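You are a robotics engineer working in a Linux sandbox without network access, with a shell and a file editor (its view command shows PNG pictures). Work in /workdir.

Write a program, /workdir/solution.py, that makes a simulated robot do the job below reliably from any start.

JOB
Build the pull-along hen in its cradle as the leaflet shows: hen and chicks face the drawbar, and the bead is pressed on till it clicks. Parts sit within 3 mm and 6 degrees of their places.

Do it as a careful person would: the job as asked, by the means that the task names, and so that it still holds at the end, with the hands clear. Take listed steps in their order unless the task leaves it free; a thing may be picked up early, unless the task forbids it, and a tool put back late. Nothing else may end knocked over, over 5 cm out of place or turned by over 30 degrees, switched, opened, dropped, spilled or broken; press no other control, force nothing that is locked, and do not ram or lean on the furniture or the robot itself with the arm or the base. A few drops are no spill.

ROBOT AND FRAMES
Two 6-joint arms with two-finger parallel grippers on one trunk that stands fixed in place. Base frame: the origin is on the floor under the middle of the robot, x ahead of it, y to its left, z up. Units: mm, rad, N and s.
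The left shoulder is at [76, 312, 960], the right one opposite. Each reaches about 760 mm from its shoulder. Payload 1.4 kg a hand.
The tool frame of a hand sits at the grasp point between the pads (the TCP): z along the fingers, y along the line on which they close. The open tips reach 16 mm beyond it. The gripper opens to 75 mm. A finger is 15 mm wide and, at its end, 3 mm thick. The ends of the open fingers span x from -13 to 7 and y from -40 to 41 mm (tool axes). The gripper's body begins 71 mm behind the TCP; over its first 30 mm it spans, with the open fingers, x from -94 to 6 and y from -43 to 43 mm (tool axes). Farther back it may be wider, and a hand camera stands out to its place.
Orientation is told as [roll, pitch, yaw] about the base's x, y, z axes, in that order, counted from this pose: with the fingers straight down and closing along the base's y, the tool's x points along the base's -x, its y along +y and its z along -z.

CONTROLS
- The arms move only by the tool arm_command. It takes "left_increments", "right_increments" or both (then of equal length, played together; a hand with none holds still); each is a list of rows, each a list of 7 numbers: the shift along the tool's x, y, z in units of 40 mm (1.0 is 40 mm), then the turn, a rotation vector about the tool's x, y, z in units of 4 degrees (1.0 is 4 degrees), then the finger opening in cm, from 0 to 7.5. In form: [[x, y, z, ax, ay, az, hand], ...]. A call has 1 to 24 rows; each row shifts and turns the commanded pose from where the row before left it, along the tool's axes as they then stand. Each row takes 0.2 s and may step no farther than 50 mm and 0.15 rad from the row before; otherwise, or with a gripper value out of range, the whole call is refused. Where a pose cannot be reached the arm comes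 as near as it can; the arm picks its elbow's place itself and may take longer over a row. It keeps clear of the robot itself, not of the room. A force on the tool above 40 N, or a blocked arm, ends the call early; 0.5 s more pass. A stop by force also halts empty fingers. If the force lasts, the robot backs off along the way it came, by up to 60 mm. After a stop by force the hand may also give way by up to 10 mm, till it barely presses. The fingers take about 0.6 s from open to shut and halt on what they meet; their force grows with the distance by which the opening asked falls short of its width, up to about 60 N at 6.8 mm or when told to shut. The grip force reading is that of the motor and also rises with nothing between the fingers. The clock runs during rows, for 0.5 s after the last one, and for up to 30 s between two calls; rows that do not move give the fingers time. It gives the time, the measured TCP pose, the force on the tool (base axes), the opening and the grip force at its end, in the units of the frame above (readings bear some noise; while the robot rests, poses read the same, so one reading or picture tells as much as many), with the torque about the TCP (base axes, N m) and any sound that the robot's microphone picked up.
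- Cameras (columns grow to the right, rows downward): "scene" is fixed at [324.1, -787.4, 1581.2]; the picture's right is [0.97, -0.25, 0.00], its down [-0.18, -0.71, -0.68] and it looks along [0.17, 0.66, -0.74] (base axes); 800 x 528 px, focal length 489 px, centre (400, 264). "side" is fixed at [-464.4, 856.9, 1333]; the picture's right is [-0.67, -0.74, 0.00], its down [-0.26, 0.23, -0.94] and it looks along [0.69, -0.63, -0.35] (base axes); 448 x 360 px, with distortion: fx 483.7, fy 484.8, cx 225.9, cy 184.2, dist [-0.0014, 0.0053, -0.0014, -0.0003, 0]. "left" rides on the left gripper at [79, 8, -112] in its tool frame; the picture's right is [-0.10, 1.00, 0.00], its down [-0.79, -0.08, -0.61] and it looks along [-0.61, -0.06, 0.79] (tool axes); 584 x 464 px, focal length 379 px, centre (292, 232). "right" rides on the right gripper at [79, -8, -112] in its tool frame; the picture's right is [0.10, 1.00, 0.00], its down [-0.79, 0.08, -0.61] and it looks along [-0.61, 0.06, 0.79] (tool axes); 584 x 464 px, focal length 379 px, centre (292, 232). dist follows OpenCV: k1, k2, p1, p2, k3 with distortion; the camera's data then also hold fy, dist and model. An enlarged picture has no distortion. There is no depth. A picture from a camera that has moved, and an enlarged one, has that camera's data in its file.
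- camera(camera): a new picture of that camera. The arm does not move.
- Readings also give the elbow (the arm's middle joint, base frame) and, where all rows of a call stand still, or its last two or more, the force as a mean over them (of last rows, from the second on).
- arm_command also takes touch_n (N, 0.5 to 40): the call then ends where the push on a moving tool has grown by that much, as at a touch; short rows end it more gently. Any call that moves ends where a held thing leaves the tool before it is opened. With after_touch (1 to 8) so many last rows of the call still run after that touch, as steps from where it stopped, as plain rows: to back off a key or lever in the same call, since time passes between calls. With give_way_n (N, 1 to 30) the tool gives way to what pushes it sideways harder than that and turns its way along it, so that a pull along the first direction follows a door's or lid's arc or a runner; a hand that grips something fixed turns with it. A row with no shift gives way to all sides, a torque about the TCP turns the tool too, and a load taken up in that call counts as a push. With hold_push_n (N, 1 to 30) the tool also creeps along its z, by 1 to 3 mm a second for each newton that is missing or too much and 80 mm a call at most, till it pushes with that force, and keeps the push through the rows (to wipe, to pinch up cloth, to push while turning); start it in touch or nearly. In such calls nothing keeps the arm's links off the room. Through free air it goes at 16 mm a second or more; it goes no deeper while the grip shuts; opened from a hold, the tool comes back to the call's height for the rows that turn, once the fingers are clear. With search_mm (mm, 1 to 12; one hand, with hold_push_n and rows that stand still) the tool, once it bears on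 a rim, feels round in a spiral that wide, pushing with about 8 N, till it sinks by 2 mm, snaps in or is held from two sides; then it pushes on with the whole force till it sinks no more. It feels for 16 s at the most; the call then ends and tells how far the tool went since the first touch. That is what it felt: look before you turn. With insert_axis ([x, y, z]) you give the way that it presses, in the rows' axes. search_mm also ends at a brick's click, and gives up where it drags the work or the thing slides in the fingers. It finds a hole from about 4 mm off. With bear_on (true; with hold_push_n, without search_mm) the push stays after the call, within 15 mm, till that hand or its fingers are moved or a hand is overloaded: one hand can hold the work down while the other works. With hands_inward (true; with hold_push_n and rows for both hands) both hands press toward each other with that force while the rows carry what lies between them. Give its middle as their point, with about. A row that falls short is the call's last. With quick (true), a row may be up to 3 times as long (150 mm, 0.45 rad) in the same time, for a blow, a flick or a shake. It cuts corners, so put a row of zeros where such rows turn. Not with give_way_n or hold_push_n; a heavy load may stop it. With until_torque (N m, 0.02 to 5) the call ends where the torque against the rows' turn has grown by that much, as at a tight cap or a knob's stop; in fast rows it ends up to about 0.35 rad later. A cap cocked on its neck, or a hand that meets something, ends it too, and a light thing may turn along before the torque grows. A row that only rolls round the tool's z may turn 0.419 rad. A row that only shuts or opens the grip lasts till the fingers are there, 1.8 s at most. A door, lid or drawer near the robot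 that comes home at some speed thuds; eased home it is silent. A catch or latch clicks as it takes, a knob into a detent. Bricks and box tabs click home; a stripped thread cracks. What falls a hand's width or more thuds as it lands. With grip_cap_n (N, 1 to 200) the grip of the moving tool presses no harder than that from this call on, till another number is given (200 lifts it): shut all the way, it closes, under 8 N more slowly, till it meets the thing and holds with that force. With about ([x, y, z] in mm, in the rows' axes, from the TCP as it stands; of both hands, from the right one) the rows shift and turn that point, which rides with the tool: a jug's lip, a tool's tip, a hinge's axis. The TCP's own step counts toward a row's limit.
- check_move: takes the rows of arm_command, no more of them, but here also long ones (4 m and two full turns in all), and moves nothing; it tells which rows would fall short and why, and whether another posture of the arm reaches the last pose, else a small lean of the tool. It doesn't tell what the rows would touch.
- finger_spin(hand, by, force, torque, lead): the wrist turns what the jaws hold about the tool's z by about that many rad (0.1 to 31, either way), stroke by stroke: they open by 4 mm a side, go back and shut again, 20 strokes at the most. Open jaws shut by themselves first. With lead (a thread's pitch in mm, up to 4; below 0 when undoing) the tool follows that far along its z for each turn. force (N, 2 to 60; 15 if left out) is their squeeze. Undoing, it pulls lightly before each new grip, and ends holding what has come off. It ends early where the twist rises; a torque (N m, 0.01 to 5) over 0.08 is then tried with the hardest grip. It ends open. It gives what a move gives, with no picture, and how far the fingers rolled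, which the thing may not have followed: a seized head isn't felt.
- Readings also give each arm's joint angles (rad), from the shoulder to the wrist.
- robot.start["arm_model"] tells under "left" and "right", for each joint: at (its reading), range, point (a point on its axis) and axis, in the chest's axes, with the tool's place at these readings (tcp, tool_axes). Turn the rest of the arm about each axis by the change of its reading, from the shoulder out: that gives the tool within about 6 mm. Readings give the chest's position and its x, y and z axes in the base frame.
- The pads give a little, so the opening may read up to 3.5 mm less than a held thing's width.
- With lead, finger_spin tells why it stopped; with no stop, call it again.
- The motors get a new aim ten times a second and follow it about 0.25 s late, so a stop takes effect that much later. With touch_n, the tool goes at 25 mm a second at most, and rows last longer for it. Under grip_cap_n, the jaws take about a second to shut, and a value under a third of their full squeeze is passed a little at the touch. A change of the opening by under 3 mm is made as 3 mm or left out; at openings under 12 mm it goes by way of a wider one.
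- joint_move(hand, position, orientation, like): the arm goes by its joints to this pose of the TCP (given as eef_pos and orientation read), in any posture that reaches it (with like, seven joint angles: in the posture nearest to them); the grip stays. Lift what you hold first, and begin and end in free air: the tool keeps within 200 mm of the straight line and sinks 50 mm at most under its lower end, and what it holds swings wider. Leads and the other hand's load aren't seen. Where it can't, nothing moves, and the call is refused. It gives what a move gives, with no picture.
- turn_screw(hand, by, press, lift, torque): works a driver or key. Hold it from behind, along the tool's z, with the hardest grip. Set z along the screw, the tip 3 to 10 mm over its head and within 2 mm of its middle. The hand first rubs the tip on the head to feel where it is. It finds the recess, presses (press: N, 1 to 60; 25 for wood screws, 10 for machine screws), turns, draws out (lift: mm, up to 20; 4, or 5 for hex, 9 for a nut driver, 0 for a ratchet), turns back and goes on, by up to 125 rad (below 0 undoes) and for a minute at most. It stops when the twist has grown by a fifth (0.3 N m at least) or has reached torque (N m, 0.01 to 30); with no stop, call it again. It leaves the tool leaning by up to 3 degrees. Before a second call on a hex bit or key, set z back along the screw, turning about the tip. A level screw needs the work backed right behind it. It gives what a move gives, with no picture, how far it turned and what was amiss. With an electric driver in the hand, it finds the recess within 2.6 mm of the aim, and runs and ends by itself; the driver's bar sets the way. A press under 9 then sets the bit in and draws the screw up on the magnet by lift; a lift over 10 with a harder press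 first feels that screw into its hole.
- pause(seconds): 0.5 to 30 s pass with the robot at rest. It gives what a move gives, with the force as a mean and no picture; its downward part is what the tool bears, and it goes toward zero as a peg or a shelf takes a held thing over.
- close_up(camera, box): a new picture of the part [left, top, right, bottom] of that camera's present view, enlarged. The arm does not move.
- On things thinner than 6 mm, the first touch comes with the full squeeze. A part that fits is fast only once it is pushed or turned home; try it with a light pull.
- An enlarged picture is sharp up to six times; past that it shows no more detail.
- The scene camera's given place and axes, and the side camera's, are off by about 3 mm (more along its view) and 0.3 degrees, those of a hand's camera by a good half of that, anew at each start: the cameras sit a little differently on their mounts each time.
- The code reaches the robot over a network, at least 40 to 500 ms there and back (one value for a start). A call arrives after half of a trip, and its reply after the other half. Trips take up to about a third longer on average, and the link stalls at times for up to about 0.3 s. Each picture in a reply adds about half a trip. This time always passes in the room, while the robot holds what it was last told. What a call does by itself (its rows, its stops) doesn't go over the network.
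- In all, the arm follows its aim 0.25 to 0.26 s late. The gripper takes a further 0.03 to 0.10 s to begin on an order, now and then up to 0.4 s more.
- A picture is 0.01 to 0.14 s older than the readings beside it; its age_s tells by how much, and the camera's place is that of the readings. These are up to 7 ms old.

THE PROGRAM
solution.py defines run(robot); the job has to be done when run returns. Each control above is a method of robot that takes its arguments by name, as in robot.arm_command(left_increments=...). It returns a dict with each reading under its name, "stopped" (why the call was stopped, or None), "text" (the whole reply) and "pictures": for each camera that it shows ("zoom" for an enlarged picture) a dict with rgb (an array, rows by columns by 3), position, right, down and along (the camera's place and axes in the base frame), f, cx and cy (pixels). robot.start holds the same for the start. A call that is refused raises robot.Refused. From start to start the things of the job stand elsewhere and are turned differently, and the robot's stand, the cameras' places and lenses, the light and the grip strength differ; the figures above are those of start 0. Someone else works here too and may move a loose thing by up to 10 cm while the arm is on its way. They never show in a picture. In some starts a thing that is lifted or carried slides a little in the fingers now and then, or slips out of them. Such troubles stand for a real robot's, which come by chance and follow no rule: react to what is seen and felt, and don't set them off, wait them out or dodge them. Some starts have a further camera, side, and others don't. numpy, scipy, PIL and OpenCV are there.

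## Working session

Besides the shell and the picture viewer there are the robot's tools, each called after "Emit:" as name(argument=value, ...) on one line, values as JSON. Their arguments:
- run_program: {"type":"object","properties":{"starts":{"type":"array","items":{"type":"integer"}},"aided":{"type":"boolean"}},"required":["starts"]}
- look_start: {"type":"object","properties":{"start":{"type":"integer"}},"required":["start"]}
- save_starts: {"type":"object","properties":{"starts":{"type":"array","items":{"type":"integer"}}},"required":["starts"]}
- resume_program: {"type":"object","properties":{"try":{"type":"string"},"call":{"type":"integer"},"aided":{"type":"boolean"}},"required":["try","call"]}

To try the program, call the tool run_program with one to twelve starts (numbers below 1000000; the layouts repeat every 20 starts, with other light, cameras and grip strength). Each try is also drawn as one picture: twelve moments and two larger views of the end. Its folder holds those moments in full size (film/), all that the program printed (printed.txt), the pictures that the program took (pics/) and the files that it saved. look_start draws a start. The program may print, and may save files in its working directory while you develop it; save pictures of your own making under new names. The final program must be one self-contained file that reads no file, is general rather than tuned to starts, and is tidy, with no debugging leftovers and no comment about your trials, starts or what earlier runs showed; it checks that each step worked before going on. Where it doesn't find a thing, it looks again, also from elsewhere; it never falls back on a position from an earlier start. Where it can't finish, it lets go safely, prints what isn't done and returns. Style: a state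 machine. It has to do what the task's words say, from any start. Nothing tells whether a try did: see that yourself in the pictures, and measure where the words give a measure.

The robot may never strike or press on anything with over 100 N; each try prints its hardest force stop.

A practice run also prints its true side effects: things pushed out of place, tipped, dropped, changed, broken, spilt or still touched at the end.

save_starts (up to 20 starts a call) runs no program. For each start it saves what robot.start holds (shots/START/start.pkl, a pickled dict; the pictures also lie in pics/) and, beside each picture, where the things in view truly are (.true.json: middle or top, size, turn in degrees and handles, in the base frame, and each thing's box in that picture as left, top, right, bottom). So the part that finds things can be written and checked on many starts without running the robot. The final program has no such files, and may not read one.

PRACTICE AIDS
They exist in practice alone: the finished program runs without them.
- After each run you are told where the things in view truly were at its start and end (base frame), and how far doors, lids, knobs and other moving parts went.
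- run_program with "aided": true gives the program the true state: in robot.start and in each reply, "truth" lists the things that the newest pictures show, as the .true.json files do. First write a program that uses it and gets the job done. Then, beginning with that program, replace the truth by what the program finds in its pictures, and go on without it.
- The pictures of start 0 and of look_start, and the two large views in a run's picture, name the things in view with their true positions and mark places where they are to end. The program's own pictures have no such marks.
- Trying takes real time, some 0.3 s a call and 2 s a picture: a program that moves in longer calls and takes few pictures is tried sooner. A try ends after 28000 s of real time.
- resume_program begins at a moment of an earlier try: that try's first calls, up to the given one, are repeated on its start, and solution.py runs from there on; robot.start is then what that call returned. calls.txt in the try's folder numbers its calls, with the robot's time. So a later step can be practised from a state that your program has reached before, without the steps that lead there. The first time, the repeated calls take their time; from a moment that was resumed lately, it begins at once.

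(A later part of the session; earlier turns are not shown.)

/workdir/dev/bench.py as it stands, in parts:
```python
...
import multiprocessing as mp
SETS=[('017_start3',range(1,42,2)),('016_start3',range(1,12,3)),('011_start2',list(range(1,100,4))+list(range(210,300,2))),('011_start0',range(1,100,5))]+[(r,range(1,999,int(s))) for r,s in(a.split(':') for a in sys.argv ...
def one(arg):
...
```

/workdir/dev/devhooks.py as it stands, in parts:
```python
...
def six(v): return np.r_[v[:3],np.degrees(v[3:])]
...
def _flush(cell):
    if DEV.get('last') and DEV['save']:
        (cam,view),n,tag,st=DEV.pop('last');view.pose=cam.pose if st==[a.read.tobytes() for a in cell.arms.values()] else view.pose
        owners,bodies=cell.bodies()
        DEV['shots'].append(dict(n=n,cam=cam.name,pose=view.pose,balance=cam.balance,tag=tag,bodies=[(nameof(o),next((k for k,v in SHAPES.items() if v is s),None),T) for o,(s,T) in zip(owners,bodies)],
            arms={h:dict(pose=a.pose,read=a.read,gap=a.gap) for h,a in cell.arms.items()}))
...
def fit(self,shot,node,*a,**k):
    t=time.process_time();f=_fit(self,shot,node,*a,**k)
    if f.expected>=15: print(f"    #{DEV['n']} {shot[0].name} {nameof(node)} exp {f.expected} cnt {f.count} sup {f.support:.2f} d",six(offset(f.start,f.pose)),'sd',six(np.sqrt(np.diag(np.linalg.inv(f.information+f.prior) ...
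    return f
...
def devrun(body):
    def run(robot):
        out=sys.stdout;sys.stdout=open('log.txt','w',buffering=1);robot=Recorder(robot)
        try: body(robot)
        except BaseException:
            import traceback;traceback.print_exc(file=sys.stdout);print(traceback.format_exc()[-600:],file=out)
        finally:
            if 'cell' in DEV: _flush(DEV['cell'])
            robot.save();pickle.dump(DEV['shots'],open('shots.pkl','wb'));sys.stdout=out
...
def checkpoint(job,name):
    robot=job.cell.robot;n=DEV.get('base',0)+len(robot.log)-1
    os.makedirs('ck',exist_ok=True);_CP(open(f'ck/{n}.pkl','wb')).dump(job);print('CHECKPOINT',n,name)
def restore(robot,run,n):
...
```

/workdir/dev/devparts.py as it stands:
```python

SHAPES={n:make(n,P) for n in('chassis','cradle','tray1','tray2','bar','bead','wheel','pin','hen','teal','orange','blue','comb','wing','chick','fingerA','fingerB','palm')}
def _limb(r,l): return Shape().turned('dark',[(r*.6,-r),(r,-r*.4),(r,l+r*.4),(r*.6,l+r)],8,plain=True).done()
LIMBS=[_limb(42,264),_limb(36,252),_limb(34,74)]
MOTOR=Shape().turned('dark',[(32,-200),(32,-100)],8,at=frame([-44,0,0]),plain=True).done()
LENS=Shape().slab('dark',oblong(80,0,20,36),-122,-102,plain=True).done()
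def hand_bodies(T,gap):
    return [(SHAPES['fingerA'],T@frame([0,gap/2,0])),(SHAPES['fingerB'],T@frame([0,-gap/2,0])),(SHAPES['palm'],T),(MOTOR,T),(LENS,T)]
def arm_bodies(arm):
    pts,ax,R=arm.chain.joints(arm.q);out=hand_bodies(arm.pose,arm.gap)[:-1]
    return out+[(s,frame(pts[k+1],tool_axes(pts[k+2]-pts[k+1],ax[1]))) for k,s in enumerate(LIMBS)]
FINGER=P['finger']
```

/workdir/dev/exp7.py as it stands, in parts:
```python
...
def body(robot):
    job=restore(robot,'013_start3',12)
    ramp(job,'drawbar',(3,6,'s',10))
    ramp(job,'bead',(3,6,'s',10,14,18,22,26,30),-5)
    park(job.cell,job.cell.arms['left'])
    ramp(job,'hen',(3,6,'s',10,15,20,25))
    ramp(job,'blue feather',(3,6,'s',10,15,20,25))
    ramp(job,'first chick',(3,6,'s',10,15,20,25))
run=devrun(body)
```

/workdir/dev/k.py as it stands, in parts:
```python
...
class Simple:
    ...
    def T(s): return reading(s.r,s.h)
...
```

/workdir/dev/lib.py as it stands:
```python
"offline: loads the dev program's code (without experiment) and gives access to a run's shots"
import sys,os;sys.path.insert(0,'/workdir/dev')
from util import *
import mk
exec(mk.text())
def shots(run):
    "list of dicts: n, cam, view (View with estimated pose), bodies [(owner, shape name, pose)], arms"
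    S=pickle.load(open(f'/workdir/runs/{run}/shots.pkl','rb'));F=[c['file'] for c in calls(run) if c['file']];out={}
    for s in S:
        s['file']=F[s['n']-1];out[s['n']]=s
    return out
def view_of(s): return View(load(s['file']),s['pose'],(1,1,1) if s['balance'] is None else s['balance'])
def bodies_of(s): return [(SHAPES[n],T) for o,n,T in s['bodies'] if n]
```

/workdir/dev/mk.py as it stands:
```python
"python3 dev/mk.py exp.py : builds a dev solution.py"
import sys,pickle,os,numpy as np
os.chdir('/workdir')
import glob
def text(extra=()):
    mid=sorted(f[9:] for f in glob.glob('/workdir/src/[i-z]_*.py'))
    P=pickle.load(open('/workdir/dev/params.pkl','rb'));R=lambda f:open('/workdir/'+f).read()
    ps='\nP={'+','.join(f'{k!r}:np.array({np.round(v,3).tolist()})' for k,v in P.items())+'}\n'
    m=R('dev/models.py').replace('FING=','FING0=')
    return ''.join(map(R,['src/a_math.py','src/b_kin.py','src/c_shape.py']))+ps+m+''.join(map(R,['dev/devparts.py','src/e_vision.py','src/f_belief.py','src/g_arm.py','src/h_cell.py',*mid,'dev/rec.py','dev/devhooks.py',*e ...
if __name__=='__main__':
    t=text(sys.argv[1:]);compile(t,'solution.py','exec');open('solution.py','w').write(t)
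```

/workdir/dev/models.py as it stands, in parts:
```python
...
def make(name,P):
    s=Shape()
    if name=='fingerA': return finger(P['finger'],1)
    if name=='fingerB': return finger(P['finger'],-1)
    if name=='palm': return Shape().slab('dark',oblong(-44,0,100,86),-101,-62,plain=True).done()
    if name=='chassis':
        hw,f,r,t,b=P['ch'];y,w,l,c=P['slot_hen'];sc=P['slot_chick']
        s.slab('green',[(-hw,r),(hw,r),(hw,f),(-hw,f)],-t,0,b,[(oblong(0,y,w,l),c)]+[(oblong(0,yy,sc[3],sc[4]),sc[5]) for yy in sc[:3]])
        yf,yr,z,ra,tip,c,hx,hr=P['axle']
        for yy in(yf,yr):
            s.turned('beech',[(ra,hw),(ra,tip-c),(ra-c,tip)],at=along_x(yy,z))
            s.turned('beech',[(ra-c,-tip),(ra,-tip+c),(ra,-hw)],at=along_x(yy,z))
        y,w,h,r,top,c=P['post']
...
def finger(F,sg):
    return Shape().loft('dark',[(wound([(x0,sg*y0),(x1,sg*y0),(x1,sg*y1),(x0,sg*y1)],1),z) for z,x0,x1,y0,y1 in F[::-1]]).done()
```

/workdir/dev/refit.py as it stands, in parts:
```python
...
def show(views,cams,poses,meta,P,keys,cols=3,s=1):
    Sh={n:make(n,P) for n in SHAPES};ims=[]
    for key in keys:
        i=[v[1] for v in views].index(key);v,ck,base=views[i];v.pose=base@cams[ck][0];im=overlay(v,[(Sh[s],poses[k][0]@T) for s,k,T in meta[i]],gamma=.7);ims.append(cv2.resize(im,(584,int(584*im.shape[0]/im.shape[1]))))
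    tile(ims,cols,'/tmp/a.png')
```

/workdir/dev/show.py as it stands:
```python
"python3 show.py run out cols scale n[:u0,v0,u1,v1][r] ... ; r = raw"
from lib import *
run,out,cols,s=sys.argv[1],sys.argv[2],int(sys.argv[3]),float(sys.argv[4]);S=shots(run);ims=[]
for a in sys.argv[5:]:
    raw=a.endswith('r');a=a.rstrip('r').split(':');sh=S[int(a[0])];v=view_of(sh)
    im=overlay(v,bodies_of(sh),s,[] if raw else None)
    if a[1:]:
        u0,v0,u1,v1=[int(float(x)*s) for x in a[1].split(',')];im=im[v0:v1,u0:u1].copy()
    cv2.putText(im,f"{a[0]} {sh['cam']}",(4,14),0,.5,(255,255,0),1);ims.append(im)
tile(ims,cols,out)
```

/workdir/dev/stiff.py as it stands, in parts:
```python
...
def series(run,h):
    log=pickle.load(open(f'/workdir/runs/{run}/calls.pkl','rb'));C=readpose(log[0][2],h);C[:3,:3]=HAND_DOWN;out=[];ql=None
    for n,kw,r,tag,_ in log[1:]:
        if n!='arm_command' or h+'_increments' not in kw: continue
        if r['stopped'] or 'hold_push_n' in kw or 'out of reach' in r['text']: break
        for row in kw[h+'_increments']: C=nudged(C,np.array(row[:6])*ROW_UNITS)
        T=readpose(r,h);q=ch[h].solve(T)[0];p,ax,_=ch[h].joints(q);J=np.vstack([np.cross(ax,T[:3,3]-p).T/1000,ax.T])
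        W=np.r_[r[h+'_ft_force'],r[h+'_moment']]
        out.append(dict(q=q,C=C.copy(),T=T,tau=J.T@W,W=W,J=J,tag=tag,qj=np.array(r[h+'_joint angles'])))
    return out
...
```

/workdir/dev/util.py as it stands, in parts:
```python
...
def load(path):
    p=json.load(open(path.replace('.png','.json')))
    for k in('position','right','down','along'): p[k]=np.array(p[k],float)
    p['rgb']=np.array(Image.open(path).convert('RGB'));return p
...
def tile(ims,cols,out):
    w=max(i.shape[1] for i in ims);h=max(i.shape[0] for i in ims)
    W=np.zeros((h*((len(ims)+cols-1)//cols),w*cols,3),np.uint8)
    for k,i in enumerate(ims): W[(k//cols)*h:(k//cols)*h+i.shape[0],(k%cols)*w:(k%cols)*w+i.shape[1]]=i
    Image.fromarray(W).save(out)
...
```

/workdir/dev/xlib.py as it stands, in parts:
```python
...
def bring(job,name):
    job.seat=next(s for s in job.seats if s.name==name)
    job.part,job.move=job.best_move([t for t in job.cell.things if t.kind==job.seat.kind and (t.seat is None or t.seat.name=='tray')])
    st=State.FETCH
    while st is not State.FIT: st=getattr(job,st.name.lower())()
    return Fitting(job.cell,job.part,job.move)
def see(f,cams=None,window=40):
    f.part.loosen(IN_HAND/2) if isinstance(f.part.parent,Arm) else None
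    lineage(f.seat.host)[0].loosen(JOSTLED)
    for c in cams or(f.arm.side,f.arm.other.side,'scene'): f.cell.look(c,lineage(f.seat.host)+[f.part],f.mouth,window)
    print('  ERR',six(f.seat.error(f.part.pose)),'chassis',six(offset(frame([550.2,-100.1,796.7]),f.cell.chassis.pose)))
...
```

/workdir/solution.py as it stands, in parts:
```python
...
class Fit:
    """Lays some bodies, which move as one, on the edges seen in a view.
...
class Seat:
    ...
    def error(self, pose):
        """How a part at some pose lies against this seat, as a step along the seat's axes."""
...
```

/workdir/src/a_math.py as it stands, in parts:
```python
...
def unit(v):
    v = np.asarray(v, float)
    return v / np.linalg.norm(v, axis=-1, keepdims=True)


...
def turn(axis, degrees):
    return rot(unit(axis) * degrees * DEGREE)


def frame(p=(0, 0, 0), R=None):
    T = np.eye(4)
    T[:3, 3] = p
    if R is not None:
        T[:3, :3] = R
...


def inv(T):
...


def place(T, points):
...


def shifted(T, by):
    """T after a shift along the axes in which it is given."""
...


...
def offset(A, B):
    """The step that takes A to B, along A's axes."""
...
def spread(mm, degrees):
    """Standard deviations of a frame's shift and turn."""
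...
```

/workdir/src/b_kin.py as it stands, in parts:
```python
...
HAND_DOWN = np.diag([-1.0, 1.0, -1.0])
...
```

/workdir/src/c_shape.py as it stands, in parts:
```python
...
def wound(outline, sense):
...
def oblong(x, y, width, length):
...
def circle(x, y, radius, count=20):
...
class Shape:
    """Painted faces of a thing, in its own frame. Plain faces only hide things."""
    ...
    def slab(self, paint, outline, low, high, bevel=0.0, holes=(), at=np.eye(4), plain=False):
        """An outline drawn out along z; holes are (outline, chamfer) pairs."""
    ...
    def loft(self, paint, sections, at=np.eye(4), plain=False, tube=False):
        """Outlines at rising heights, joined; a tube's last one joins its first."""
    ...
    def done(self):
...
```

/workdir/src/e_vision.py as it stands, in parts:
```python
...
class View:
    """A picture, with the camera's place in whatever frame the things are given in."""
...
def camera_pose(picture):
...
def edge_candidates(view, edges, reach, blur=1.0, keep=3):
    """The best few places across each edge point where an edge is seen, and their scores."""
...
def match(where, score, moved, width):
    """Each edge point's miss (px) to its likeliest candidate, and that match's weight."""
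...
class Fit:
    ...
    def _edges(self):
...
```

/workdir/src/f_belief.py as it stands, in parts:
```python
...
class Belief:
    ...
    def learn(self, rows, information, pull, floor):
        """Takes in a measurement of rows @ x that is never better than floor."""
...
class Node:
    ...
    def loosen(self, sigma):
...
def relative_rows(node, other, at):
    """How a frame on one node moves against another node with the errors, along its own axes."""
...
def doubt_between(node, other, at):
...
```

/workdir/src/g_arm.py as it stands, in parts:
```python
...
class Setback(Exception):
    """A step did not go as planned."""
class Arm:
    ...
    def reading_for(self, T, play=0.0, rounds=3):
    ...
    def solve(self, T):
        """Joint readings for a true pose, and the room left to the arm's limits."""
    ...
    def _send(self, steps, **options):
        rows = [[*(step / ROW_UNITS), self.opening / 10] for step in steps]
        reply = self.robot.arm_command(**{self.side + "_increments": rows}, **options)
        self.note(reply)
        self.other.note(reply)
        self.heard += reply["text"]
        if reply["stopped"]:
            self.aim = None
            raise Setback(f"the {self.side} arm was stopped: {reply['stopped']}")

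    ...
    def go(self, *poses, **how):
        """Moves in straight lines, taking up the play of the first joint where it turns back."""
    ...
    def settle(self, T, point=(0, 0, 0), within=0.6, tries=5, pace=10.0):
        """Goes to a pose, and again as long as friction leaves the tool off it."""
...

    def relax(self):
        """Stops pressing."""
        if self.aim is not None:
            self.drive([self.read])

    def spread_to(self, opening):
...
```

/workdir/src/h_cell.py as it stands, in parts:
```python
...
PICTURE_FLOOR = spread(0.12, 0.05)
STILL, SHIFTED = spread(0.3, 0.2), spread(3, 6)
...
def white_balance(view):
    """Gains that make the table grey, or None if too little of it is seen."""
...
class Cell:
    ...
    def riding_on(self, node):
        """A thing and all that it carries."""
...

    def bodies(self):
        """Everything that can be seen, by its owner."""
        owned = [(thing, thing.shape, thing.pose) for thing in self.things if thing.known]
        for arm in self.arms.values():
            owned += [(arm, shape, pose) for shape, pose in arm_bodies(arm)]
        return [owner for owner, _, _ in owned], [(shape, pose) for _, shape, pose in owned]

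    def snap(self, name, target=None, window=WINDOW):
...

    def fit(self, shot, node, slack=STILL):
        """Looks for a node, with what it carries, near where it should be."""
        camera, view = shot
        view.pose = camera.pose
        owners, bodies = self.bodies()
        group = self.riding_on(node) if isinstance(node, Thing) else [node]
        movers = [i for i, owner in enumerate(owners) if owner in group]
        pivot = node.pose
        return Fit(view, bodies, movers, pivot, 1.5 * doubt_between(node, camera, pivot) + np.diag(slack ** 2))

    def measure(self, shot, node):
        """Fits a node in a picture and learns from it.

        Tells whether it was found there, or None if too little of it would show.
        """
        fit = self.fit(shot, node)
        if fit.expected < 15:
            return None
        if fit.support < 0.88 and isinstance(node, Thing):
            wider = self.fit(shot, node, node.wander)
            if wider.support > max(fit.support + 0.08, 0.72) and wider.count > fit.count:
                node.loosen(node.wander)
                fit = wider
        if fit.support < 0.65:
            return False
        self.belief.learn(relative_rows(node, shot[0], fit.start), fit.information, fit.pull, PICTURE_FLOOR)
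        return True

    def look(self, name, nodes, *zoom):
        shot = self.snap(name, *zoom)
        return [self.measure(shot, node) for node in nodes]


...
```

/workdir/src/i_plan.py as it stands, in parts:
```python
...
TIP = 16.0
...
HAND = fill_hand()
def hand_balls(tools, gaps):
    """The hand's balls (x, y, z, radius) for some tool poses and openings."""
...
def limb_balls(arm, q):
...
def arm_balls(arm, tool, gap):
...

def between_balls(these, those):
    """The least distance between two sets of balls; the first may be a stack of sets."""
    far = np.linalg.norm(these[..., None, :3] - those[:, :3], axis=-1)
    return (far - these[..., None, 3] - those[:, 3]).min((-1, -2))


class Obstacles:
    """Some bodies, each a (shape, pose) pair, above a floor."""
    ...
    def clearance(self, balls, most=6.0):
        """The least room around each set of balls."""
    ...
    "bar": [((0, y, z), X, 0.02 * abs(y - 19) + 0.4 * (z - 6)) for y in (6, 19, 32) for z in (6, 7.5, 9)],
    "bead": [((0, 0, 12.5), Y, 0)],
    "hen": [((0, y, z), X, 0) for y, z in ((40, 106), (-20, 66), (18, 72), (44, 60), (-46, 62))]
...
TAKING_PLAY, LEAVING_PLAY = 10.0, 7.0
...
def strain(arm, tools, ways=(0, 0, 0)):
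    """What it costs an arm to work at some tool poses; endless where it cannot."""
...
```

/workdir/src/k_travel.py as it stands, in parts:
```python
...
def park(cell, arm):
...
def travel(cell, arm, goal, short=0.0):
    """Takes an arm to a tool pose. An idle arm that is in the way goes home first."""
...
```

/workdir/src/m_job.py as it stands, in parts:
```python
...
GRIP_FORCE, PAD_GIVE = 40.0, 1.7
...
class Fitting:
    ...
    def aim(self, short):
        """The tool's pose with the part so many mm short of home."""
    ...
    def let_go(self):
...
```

View /tmp/a.png

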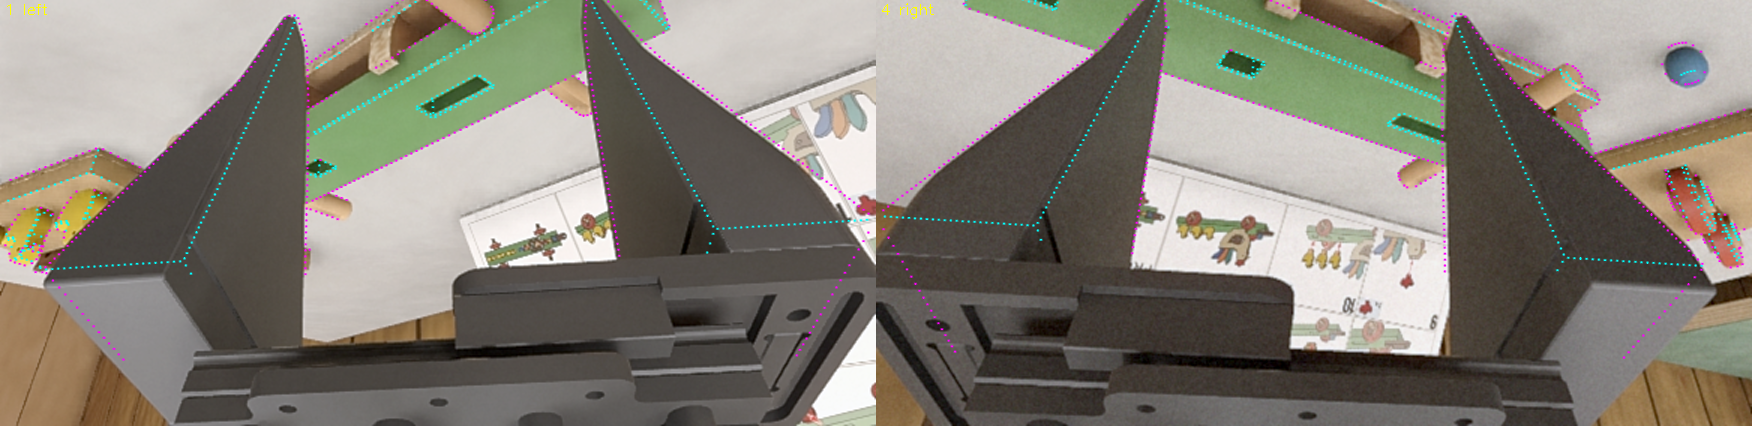

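```bash
cd /workdir && python3 - <<'E'
s=open('dev/models.py').read()
s=s.replace('''    return Shape().loft('dark',[(wound([(x0,sg*y0),(x1,sg*y0),(x1,sg*y1),(x0,sg*y1)],1),z) for z,x0,x1,y0,y1 in F[::-1]]).done()''',
'''    S=[(wound([(x0,sg*y0),(x1,sg*y0),(x1,sg*y1),(x0,sg*y1)],1),z) for z,x0,x1,y0,y1 in F[::-1]]
    return Shape().loft('dark',S[:5],plain=True).loft('dark',S[4:]).done()''')
s=s.replace("oblong(-44,0,100,86),-101,-62,plain=True).done()","oblong(-44,0,100,100),-101,-59,plain=True).done()")
open('dev/models.py','w').write(s)
s=open('dev/devparts.py').read()
s=s.replace("[(32,-200),(32,-100)]","[(38,-205),(38,-100)]").replace("Shape().slab('dark',oblong(80,0,20,36),-122,-102,plain=True).done()","Shape().slab('dark',oblong(81,0,22,40),-124,-100,plain=True).slab('dark',oblong(30,0,80,26),-124,-104,plain=True).done()")
s=s.replace("hand_bodies(arm.pose,arm.gap)[:-1]","hand_bodies(arm.pose,arm.gap)").replace("_limb(34,74)","_limb(42,74)")
open('dev/devparts.py','w').write(s)
s=open('src/h_cell.py').read()
a=s.index('    def fit(self, shot');b=s.index('    def look(')
s=s[:a]+'''    def fit(self, shot, node, slack=STILL):
        """Looks for a node, with what it carries, near where it should be."""
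        camera, view = shot
        view.pose = camera.pose
        owners, bodies = self.bodies(camera)
        group = self.riding_on(node) if isinstance(node, Thing) else [node]
        movers, leaders = ([i for i, owner in enumerate(owners) if owner in some] for some in (group, [node]))
        doubt = 1.5 * doubt_between(node, camera, node.pose) + np.diag(slack ** 2)
        return Fit(view, bodies, movers, node.pose, doubt, leaders)

    def measure(self, shot, node):
        """Fits a node in a picture and learns from it.

        Tells whether it was found there, or None if too little of it would show.
        """
        fit = self.fit(shot, node)
        if fit.expected < 15:
            return None
        if fit.support < 0.8 and isinstance(node, Thing):
            wider = self.fit(shot, node, node.wander)
            if wider.support > fit.support + 0.15 and wider.sureness > 0.65 and wider.count > 1.15 * fit.count:
                node.loosen(node.wander)
                fit = wider
        if fit.sureness < 0.55:
            return False
        self.belief.learn(relative_rows(node, shot[0], fit.start), fit.information, fit.pull, PICTURE_FLOOR)
        return True

'''+s[b:]
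s=s.replace('''    def bodies(self):
        """Everything that can be seen, by its owner."""''','''    def bodies(self, camera=None):
        """Everything that a camera can see, by its owner."""''').replace('''            owned += [(arm, shape, pose) for shape, pose in arm_bodies(arm)]
''','''            owned += [(arm, shape, pose) for shape, pose in arm_bodies(arm)
                      if shape is not LENS or camera is None or camera.parent is not arm]
''')
open('src/h_cell.py','w').write(s)
s=open('src/i_plan.py').read().replace('"bead": [((0, 0, 12.5), Y, 0)]','"bead": [((0, 0, 10.5), Y, 0)]');open('src/i_plan.py','w').write(s)
s=open('dev/devhooks.py').read().replace("sup {f.support:.2f} d","sup {f.support:.2f} sure {f.sureness:.2f} d").replace("owners,bodies=cell.bodies()","owners,bodies=cell.bodies(cam)");open('dev/devhooks.py','w').write(s)
E
cat > dev/t4.py <<'E'
from lib import *
for run,ns in(('013_start3',range(1,7)),('011_start2',range(1,7)),('011_start0',range(1,7))):
  for n in ns:
    s=shots(run)[n];v=view_of(s);A=s['arms'][s['cam']];B=hand_bodies(A['pose'],A['gap'])[:-1]
    g=white_balance(View(load(f"/workdir/shots/{run[-1]}/pics/000_{s['cam']}.png")))
    if abs(np.mean(s['balance'])-1)<.02: v.rgb*=g.mean()
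    p=load(s['file']);v.pose=A['pose']@inv(A['read'])@camera_pose(p)
    f=Fit(v,B,[0,1,2,3],A['pose'],np.diag(spread(2,.3)**2));print(run,n,s['cam'],A['gap'],f.expected,'%.2f %.2f'%(f.support,f.sureness),six(offset(f.start,f.pose)) if 'six' in globals() else offset(f.start,f.pose)*[1,1,1,57,57,57])
E
cd dev && python3 t4.py
```

```text
013_start3 1 left 75.0 105 0.97 0.97 [-0.9  -0.71  0.72  0.03  0.01 -0.06]
013_start3 2 left 75.0 106 0.62 0.86 [-0.93 -0.89  0.68  0.03  0.01 -0.04]
013_start3 3 left 75.0 106 0.94 0.94 [-0.76 -0.78  0.75  0.07 -0.02 -0.08]
013_start3 4 right 75.0 105 0.87 0.87 [-0.12 -0.14 -2.16 -0.01  0.01 -0.04]
013_start3 5 right 75.0 105 0.50 0.78 [-0.07 -0.1  -1.88  0.01  0.02 -0.03]
013_start3 6 right 75.0 105 0.38 0.74 [-0.15 -0.06 -1.52 -0.01  0.   -0.01]
011_start2 1 left 75.0 106 1.00 1.00 [-0.57 -0.55 -0.29 -0.07 -0.08  0.08]
011_start2 2 left 75.0 106 0.98 0.98 [-0.86 -0.78 -0.42  0.01 -0.09  0.06]
011_start2 3 left 75.0 106 1.00 1.00 [-0.68 -0.4  -0.19 -0.06 -0.15  0.05]
011_start2 4 right 75.0 105 0.98 0.98 [-1.08  1.15 -0.13  0.08 -0.08 -0.06]
011_start2 5 right 75.0 105 0.78 0.86 [-0.94  1.14  0.44  0.06 -0.06 -0.04]
011_start2 6 right 75.0 105 0.71 0.82 [-0.81  1.34  0.26  0.02 -0.02 -0.03]
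011_start0 1 left 75.0 105 1.00 1.00 [ 1.76 -0.33  1.27 -0.08 -0.06  0.11]
011_start0 2 left 75.0 105 0.99 0.99 [ 2.01 -0.24  1.2  -0.16  0.    0.16]
011_start0 3 left 75.0 105 1.00 1.00 [ 1.86 -0.35  1.24 -0.13 -0.08  0.14]
011_start0 4 right 75.0 105 0.96 0.96 [ 0.09  0.23 -1.16  0.01 -0.05  0.03]
011_start0 5 right 75.0 105 0.65 0.80 [-0.19  0.4  -0.95  0.01 -0.02 -0.03]
011_start0 6 right 75.0 105 0.41 0.80 [-0.35  0.64 -1.17  0.02 -0.   -0.01]
```

```bash
cd /workdir && python3 - <<'E'
s=open('src/g_arm.py').read()
s=s.replace('''    def relax(self):''','''    def push(self, direction, force, seconds, **options):
        """Creeps along a direction until the tool pushes with that force."""
        here, there = (self.reading_for(shifted(self.pose, far * direction)) for far in (0, 15))
        axis = unit(offset(here, there)[:3]).tolist()
        self._send([np.zeros(6)] * int(seconds / 0.2), hold_push_n=force, insert_axis=axis, **options)

    def relax(self):''')
s=s.replace('''        if reply["stopped"]:
            self.aim = None''','''        if reply["stopped"] and not ("search_mm" in options and "left the tool" not in reply["stopped"]):
            self.aim = None''')
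open('src/g_arm.py','w').write(s)
s=open('src/i_plan.py').read()
s=s.replace('''def between_balls(''','''def bulk_balls(arm, tool):
    """An arm without its fingers."""
    return np.vstack([hand_balls(tool, 0.0)[HAND[:, 4] == 0], limb_balls(arm, arm.chain.solve(tool)[0])])


def between_balls(''')
open('src/i_plan.py','w').write(s)
s=open('src/k_travel.py').read()
s+='''

# ---------------------------------------------------------------- holding the chassis down

FINGERTIP = np.array([1.4, 0.0, TIP])
HOLD_OFFSET, HOLD_FORCE, BULK_ROOM = 18.0, 28.0, 38.0


def frames(points, axes):
    stack = np.tile(np.eye(4), (len(points), 1, 1))
    stack[:, :3, 3], stack[:, :3, :3] = points, axes
    return stack


def holding_pose(cell, arm, side, work):
    """Where shut fingertips can bear on one side of the chassis, clear of the other tool's poses."""
    random, count = np.random.default_rng(0), 5000
    spots = np.c_[np.full(count, side * HOLD_OFFSET), random.uniform(-165, 135, count), np.zeros(count)]
    lean = Rotation.from_rotvec(random.normal(0, 0.35, (count, 3)) * [1, 1, 0])
    axes = (lean * Rotation.from_rotvec(np.outer(random.uniform(-np.pi, np.pi, count), Z))).as_matrix() @ HAND_DOWN
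    tools = frames(place(cell.chassis.pose, spots) - axes @ FINGERTIP, axes)
    cost = strain(arm, tools, 20 * Z) + 6 * (1 + tools[:, 2, 2])
    worker = np.vstack([arm_balls(arm.other, T, arm.other.gap + LEAVING_PLAY) for T in work])
    obstacles = Obstacles([(t.shape, t.pose) for t in cell.things if t.known])
    order = np.argsort(cost)[:min(300, np.isfinite(cost).sum())]
    order = order[obstacles.clearance(hand_balls(shifted(tools[order], 8 * Z), np.zeros(len(order)))) > 4.5]
    room = np.array([between_balls(bulk_balls(arm, T), worker) for T in tools[order]])
    if not np.any(room > BULK_ROOM):
        raise Setback("there is no room to hold the chassis down")
    return tools[order[np.where(room > BULK_ROOM, cost[order] + 100 / np.clip(room, 1, 120), np.inf).argmin()]]


def hold_down(cell, arm, side, work):
    pose = holding_pose(cell, arm, side, work)
    arm.spread_to(0)
    travel(cell, arm, shifted(pose, 25 * Z))
    arm.settle(shifted(pose, 8 * Z), FINGERTIP, within=2.0, tries=3)
    arm.push(-Z, HOLD_FORCE, 2.4, bear_on=True)
    return pose


def lift_off(arm):
    arm.push(-Z, 1, 1.2)
    arm.go(shifted(arm.pose, 30 * Z), pace=10)
'''
open('src/k_travel.py','w').write(s)
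E
cat > dev/exp8.py <<'E'
def ramp(job,name,forces,top=.7,hold=0):
    print('#####',name);f=job.fitting=bring(job,name);a=f.arm;cell=job.cell;a.heard=''
    print('  stop',f.stop)
    travel(cell,a,f.aim(f.seat.depth+6))
    if hold: p=hold_down(cell,a.other,hold,[f.aim(f.seat.depth+6),f.aim(f.stop)]);print('  HOLD',p[:3,3],p[:3,2],a.other.pose[:3,3]-p[:3,3])
    see(f,(a.side,'scene'))
    a.settle(f.aim(f.seat.depth+3),place(f.part.local,f.tip),within=.6,tries=3);see(f,(a.side,))
    a.settle(f.aim(f.seat.depth+2),place(f.part.local,f.tip),within=.6,tries=3);print('  before',six(f.seat.error(f.part.pose)))
    checkpoint(job,name+' hover')
    for n in forces:
        if n=='s':
            if f.short<f.seat.depth-4: continue
            a.push(-f.seat.out,8,.6,search_mm=3);print('   search',a.robot.log[-1][2]['text'][-200:].replace('\n',' | '))
        else: a.push(-f.seat.out,n,2)
        print('  PUSH',n,'kin',six(f.seat.error(f.part.pose)),'F',a.robot.log[-1][2][a.side+'_ft_force'])
        if f.short<f.stop+top-(n!='s' and n>8)*n/8: break
    a.push(-f.seat.out,1,1.2);print('  RELAX kin',six(f.seat.error(f.part.pose)),'F',a.robot.log[-1][2][a.side+'_ft_force']);see(f,(a.side,))
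    p=a.pose;a.spread_to(a.gap+PAD_GIVE+LEAVING_PLAY);print('  opened, moved',a.pose[:3,3]-p[:3,3])
    f.let_go();see(f,(a.side,'scene'))
    if hold: lift_off(a.other);park(cell,a.other)
    checkpoint(job,name+' done')
def body(robot):
    job=restore(robot,'017_start3',128)
    for h in('left','right'): job.cell.arms[h].spread_to(75);job.cell.look(h,[job.cell.arms[h]])
    ramp(job,'first chick',(3,6,10,'s',15,20,25))
    ramp(job,'comb',(3,6,10,'s',15,20,25))
    ramp(job,'left wing',(2,4,7,10),hold=-1)
    ramp(job,'blue feather',(3,6,10,'s',15,20,25))
run=devrun(body)
E
dev/b exp8
```

```text
(no output)
```

Emit:
resume_program(try="017_start3", call=128, aided=true)

```text
start 3: the program ran to its end; ended at 293 s after 74 calls; force stops 0; side effects: none; picture: runs/018_start3/film.png
truly, at the start (base frame, mm): red wheel middle [578.0, 312.0, 773.0], turned -109.0 degrees; walnut linchpin middle [515.0, 360.0, 763.0], turned -109.0 degrees; red wheel middle [547.0, 224.0, 773.0], turned -109.0 degrees; walnut linchpin middle [499.0, 315.0, 763.0], turned -109.0 degrees; red wheel middle [644.0, 290.0, 773.0], turned -109.0 degrees; walnut linchpin middle [484.0, 270.0, 763.0], turned -109.0 degrees; red wheel middle [613.0, 201.0, 773.0], turned -109.0 degrees; walnut linchpin middle [468.0, 224.0, 763.0], turned -109.0 degrees; walnut drawbar middle [371.0, 292.0, 745.0], turned -59.0 degrees; wooden hen middle [683.0, -490.0, 816.0], turned -105.0 degrees; walnut wing middle [539.0, -449.0, 764.0], turned -105.0 degrees; walnut wing middle [520.0, -523.0, 764.0], turned -105.0 degrees; red comb middle [555.0, -385.0, 768.0], turned -105.0 degrees; teal tail feather middle [629.0, -399.0, 786.0], turned -105.0 degrees; orange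 tail feather middle [611.0, -469.0, 784.0], turned -105.0 degrees; blue tail feather middle [592.0, -541.0, 776.0], turned -105.0 degrees
truly, at the end (base frame, mm): red wheel middle [578.0, 312.0, 773.0], turned -109.0 degrees; walnut linchpin middle [515.0, 360.0, 763.0], turned -109.0 degrees; red wheel middle [547.0, 224.0, 773.0], turned -109.0 degrees; walnut linchpin middle [499.0, 315.0, 763.0], turned -109.0 degrees; red wheel middle [644.0, 290.0, 773.0], turned -109.0 degrees; walnut linchpin middle [484.0, 270.0, 763.0], turned -109.0 degrees; red wheel middle [613.0, 201.0, 773.0], turned -109.0 degrees; walnut linchpin middle [468.0, 224.0, 763.0], turned -109.0 degrees; walnut drawbar middle [544.0, 73.0, 805.0], turned -86.0 degrees; wooden hen middle [536.0, -33.0, 858.0], turned -88.0 degrees; walnut wing middle [539.0, -449.0, 764.0], turned -105.0 degrees; walnut wing middle [520.0, -523.0, 764.0], turned -105.0 degrees; red comb middle [96.0, -186.0, 51.0], turned -30.0 degrees; teal tail feather middle [630.0, -399.0, 786.0], turned -105.0 degrees; orange tail feather middle [611.0, -470.0, 784.0], turned -105.0 degrees; blue tail feather middle [592.0, -541.0, 776.0], turned -105.0 degrees
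ile "solution.py", line 1681, in follow
    arm.drive(tools[kept + 1], pace=48)
    ~~~~~~~~~^^^^^^^^^^^^^^^^^^^^^^^^^^
  File "solution.py", line 919, in drive
    self._send(steps[first:first + 24])
    ~~~~~~~~~~^^^^^^^^^^^^^^^^^^^^^^^^^
  File "solution.py", line 2100, in send
    _send(self,rows,**kw)
    ~~~~~^^^^^^^^^^^^^^^^
  File "solution.py", line 903, in _send
    raise Setback(f"the {self.side} arm was stopped: {reply['stopped']}")
<run_path>.Setback: the right arm was stopped: stopped in row 5 (right hand): the held thing left the tool; the commanded pose is now the measured one
```

```bash
cd /workdir && dev/l 018 200 | head -50
```

```text
##### first chick
 settled 0.6
 gap 13.3 width 14.2 moved [-0.2 0 -0.2 0 0 0.3]
 in hand [0 0.6 0.2 0 0.2 0.3] 13.3
 -> first chick right cost 0.7 put first chick [0 0 0 0 0 0]
 stop 0.0
 ERR [0 -4.1 26.4 0.1 0.1 -0.8] chassis [0.6 0.1 -0.2 0 0 0]
 ERR [-0.2 -0.2 18.6 0 0.3 -0.1] chassis [0.7 0.2 -0.3 0 0 0]
 before [1.1 0.1 18.7 -0.1 -0.2 0.2]
CHECKPOINT 156 first chick hover
 PUSH 3 kin [0 0.6 -0.8 0.1 0 0.2] F [-3.3, -1.6, 4.5]
 RELAX kin [0.1 1.1 -0.3 0.2 0 0.2] F [-6.0, 0.1, 1.9]
 ERR [0.3 -0.3 -0.1 0.3 -0.2 0.1] chassis [0.7 1.0 -0.5 0 0 0.1]
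 opened, moved [0 0 0.3]
 ERR [0.2 -0.5 -0.1 0 0 0.1] chassis [0.5 0.3 -0.1 0 0 0]
CHECKPOINT 164 first chick done
##### comb
 settled 0.5
 gap 36.6 width 38.0 moved [-1.0 0.2 0.9 0 -0.4 0]
 in hand [0 0.2 -0.3 -0.1 0 0.1] 36.6
 -> comb right cost 0.8 put comb [0 0 0 0 0 0]
 stop 0.0
 ERR [-3.2 -1.9 21.6 0.9 16.9 -0.3] chassis [0.8 -0.4 -0.5 -0.2 0.3 -0.1]
 ERR [-0.4 -1.4 13.1 0 -1.3 -1.3] chassis [0.7 -0.1 -0.1 -0.3 0.5 0]
 before [0.4 1.5 14.8 0.1 -0.1 0]
CHECKPOINT 189 comb hover
 PUSH 3 kin [4.0 3.6 6.4 0.8 -1.5 -0.2] F [-2.6, -0.9, 4.2]
 PUSH 6 kin [8.6 5.8 4.7 1.7 -3.1 -0.4] F [0.4, -0.1, 6.7]
 PUSH 10 kin [14.9 8. 3.3 2.9 -5.5 -0.9] F [-0.9, -0.8, 8.8]
 PUSH 15 kin [21.0 10.4 -4.1 4.8 -8.4 -1.4] F [-1.4, -0.6, 12.2]
 RELAX kin [18.8 10.9 -1.9 3.9 -6.9 -0.9] F [-0.2, 0.4, 7.2]
 ERR [-5.4 1.3 1.8 10.1 -15.9 2.5] chassis [1.8 0.7 1.2 -3.2 7.6 -0.6]
 SAID heard: thud
 opened, moved [-9.8 -5.7 -18.7]
 SAID heard: thud
 ERR [0 0 0 0 0 0] chassis [1.8 0.7 1.2 -3.2 7.6 -0.6]
CHECKPOINT 200 comb done
##### left wing
Traceback (most recent call last):
 File "solution.py", line 2114, in run
 try: body(robot)
 ~~~~^^^^^^^
 File "solution.py", line 2238, in body
 ramp(job,'left wing',(2,4,7,10),hold=-1)
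 ~~~~^^^^^^^^^^^^^^^^^^^^^^^^^^^^^^^^^^^^
 File "solution.py", line 2213, in ramp
 print('#####',name);f=job.fitting=bring(job,name);a=f.arm;cell=job.cell;a.heard=''
 ~~~~~^^^^^^^^^^
 File "solution.py", line 2204, in bring
 while st is not State.FIT: st=getattr(job,st.name.lower())()
```

View /workdir/runs/018_start3/film.png

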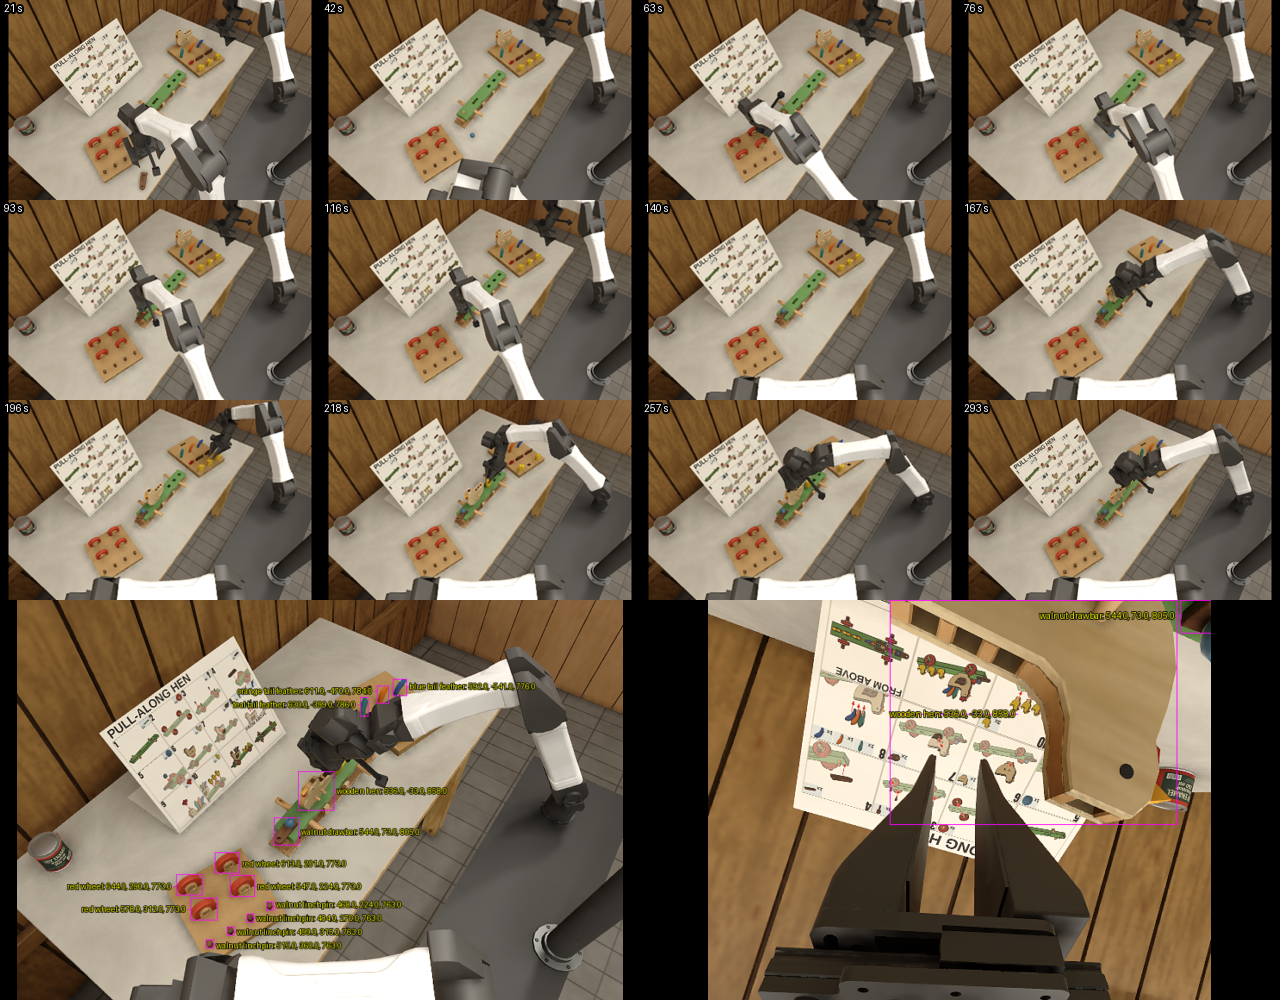

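```bash
cd /workdir && grep -A75 '##### comb' runs/018_start3/log.txt | grep -E '#[0-9]+ .* (comb|hen)|grip|==' | sed -E 's/ +/ /g' | cut -c1-130; cd dev; python3 show.py 018_start3 /tmp/a.png 3 1 14 15 17
```

```text
== fetch [comb] call 37 pic 11 cpu 4
 #12 right comb exp 31 cnt 29 sup 0.97 sure 0.97 d [ 0.62 -0.11 0.64 0.28 0.37 0.24] sd [0.66 0.23 0.46] 
 #14 right comb exp 20 cnt 17 sup 0.85 sure 0.85 d [ 0.2 0.22 -0.43 -0.21 -0.01 0.27] sd [1.23 0.38 0.46] 
== route [comb] call 51 pic 14 cpu 5
 #15 right hen exp 321 cnt 293 sup 0.92 sure 0.92 d [-0.07 -0.07 -0.14 -0.05 0.17 -0.02] sd [0.23 0.14 0.13] 
 #15 right comb exp 125 cnt 76 sup 0.58 sure 0.92 d [ 0.07 0.05 -0.02 0.08 0.22 0.25] sd [0.4 0.07 0.15] 
 #15 right comb exp 125 cnt 89 sup 0.75 sure 0.93 d [-1.57 0.19 -0.43 0.13 18.11 -0.46] sd [0.51 0.11 0.1 ] wide
 #16 scene hen exp 297 cnt 273 sup 0.93 sure 0.93 d [ 0.24 0.08 -0.43 -0.05 0.1 -0. ] sd [0.24 0.31 0.52] 
 #17 right hen exp 226 cnt 191 sup 0.83 sure 0.83 d [-0.15 0.06 0.02 0.01 0.08 0.01] sd [0.38 0.15 0.08] 
 #17 right comb exp 140 cnt 87 sup 0.67 sure 0.74 d [ 0.13 0.01 -0.65 0.13 -1.61 -1.35] sd [0.56 0.07 0.1 ] 
 #17 right comb exp 140 cnt 78 sup 0.61 sure 0.86 d [ 1.24 0.02 -0.3 0.19 -5.95 -1.26] sd [0.66 0.08 0.1 ] wide
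 #18 right hen exp 174 cnt 89 sup 0.51 sure 0.73 d [ 0.28 0.02 0.29 -0.37 -0.34 -0.33] sd [1.72 0.3 0.23] 
 #18 right hen exp 174 cnt 130 sup 0.78 sure 0.79 d [-0.23 -3.47 3.42 -2.82 2.22 -3.06] sd [2.17 0.24 0.17] wide
 #18 right comb exp 78 cnt 37 sup 0.48 sure 0.48 d [-0.08 -0.05 -0.97 -0.35 -0.36 0.15] sd [0.67 0.14 0.16] 
 #18 right comb exp 78 cnt 46 sup 0.57 sure 0.57 d [-2.45 -0.14 -1.27 -0.99 -0.17 2.99] sd [1.22 0.2 0.27] wide
 #19 right hen exp 293 cnt 41 sup 0.19 sure 0.19 d [-1.06 2.09 1.01 -0.13 -0.58 0.3 ] sd [1.73 0.31 0.19] 
 #19 right hen exp 293 cnt 63 sup 0.27 sure 0.34 d [ 1.47 2.71 5.15 5.22 -5.37 0.66] sd [1.36 0.27 0.11] wide
 #19 right comb exp 90 cnt 4 sup 0.05 sure 0.12 d [ 0.53 -0.44 -0.75 0.43 0.3 -0.07] sd [1.5 0.29 0.51] 
 #19 right comb exp 90 cnt 9 sup 0.11 sure 0.09 d [ 0.96 -3.17 -1.5 -1.4 0.29 -0.61] sd [2.08 0.31 0.63] wide
 #20 scene hen exp 248 cnt 27 sup 0.14 sure 0.03 d [ 4.18 -0.43 1.09 0.14 -1.54 0.2 ] sd [0.68 0.54 0.87] 
 #20 scene hen exp 248 cnt 29 sup 0.13 sure 0.04 d [12.54 5.39 3.59 -8.37 1.9 -8.94] sd [1.86 0.48 2.6 ] wide
 #20 scene comb exp 70 cnt 0 sup 0.00 sure 0.00 d [-0.05 0.02 -0.03 -0.02 -0.03 0. ] sd [1.41 1.19 1.47] 
 #20 scene comb exp 70 cnt 0 sup 0.00 sure 0.00 d [-0.04 -0.04 -0. 0.08 -0.03 -0.1 ] sd [2.36 1.96 2.76] wide
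== fetch [left wing] call 73 pic 20 cpu 13
 print(f'== {name} [{self.seat.name if self.seat else ""}] call {len(self.cell.robot.log)} pic {DEV["n"]} cpu {t:.0f}');r=f(self)
```

View /tmp/a.png

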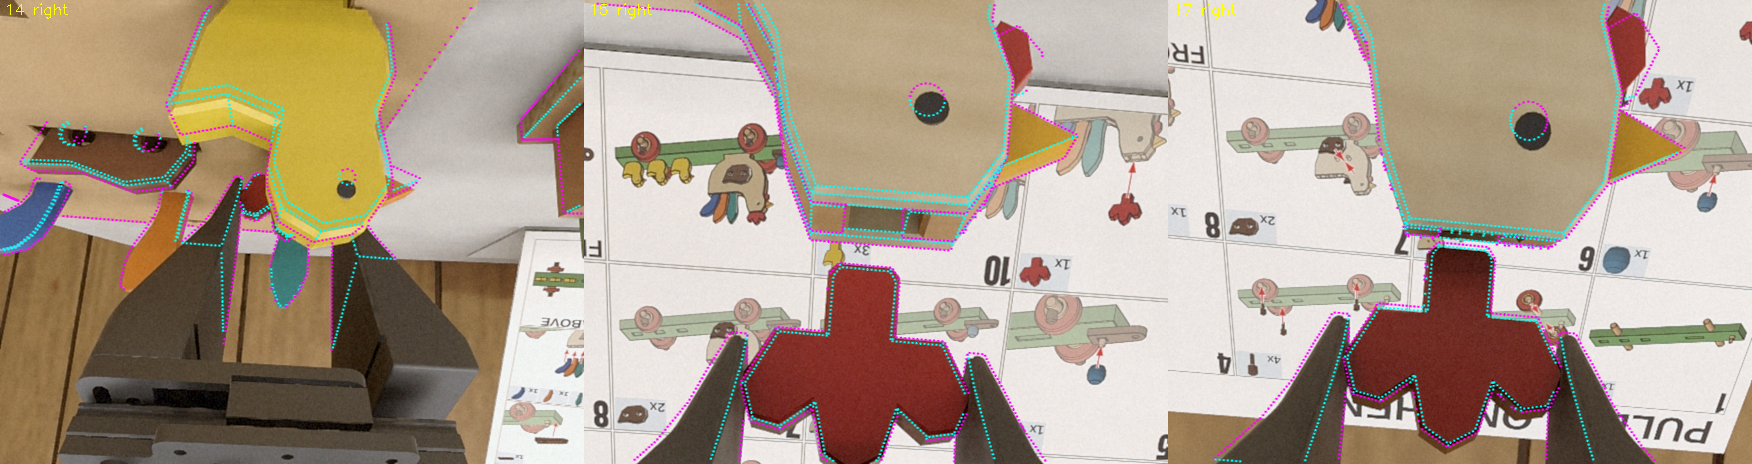

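```bash
cd /workdir/dev && cat stiff.py | head -30; cat > t5.py <<'E'
from lib import *
S=shots('018_start3');s=S[15];v=view_of(s);B=bodies_of(s);names=[k for o,k,T in s['bodies'] if k];i=names.index('comb')
s0=S[14];T0=[T for o,k,T in s0['bodies'] if k=='comb'][0];loc=inv(s0['arms']['right']['pose'])@T0;T=s['arms']['right']['pose']@loc
ims=[]
for ang in(-18,-9,0,9,18):
    T1=T@frame([0,0,9.5])@frame(R=turn(Y,ang))@frame([0,0,-9.5]);b=list(B);b[i]=(B[i][0],T1)
    f=Fit(v,b,[i],T1,np.diag(spread([3,1,1.5],[2,.5,2])**2));print(ang,'%.2f'%f.support,f.count,f.expected,offset(f.start,f.pose)*[1,1,1,57,57,57])
    if ang in(-9,0,18):
        e=f._edges();w,sc=edge_candidates(v,e,3,1.);hit=match(w,sc,np.zeros(len(w)),2.)[1]>.12
        im=cv2.resize((255*(np.clip(v.rgb,0,255)/255)**.6).astype(np.uint8),None,fx=2,fy=2,interpolation=cv2.INTER_CUBIC)
        for p,h,o in zip(e['pixel'],hit,e['outline']): cv2.circle(im,tuple(np.round((p*2+.5)*16).astype(int)),22 if o else 14,((0,255,0) if h else(255,0,255)) if o else((0,255,255) if h else (255,255,0)),-1,cv2.LINE_AA,4)
        ims.append(im[500:,280:820])
tile(ims,3,'/tmp/a.png')
E
python3 t5.py
```

```text
from lib import *
ch={h:Chain(h,[60,300*(1 if h=='left' else -1),960]) for h in('left','right')}
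def readpose(r,h): return frame(r[h+'_eef_pos'],Rotation.from_euler('xyz',r[h+'_orientation']).as_matrix()@HAND_DOWN)
def series(run,h):
    log=pickle.load(open(f'/workdir/runs/{run}/calls.pkl','rb'));C=readpose(log[0][2],h);C[:3,:3]=HAND_DOWN;out=[];ql=None
    for n,kw,r,tag,_ in log[1:]:
        if n!='arm_command' or h+'_increments' not in kw: continue
        if r['stopped'] or 'hold_push_n' in kw or 'out of reach' in r['text']: break
        for row in kw[h+'_increments']: C=nudged(C,np.array(row[:6])*ROW_UNITS)
        T=readpose(r,h);q=ch[h].solve(T)[0];p,ax,_=ch[h].joints(q);J=np.vstack([np.cross(ax,T[:3,3]-p).T/1000,ax.T])
        W=np.r_[r[h+'_ft_force'],r[h+'_moment']]
        out.append(dict(q=q,C=C.copy(),T=T,tau=J.T@W,W=W,J=J,tag=tag,qj=np.array(r[h+'_joint angles'])))
    return out
if __name__=='__main__':
  for run,h in(('011_start2','left'),('011_start2','right'),('011_start0','left'),('012_start3','right'),('012_start3','left')):
    S=series(run,h)
    if len(S)<20: continue
    q=np.array([s['q'] for s in S]);tau=np.array([s['tau'] for s in S])
    from scipy.optimize import least_squares
    C0=readpose(pickle.load(open(f'/workdir/runs/{run}/calls.pkl','rb'))[0][2],h)
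    def res(x,full=False):
        qc=np.array([ch[h].solve(shifted(s['C'],x))[0] for s in S]);e=qc-q;R=[];info=[]
        for j in range(6):
            A=np.c_[tau[:,j],np.ones(len(q))];c=np.linalg.lstsq(A,e[:,j],rcond=None)[0];R.append(e[:,j]-A@c);info.append((-1/c[0],np.degrees(c[1]),np.degrees(R[-1].std()),np.degrees(e[:,j].std()),*np.percentile(tau[:,j],[10,90])))
        return np.array(info) if full else np.concatenate(R)*100
    x=least_squares(res,np.zeros(3),diff_step=None,x_scale=1.).x
    print(run,h,len(S),'start offset',x,'\n kp, offset deg, residual deg, raw deg, tau10, tau90\n',res(x,True).T)
-18 0.79 80 86 [-5.56  0.11  0.4   0.33 -0.14  0.4 ]
-9 0.64 74 86 [ 1.41  1.02 -2.72  0.01  0.04  0.44]
0 0.57 74 125 [ 0.07  0.04  0.03  0.07 -0.01  0.21]
9 0.66 77 111 [ 0.88  0.31 -0.41  1.51 -0.   -0.81]
18 0.73 108 133 [ 3.71  0.57 -0.72  1.1  -0.02  0.99]
```

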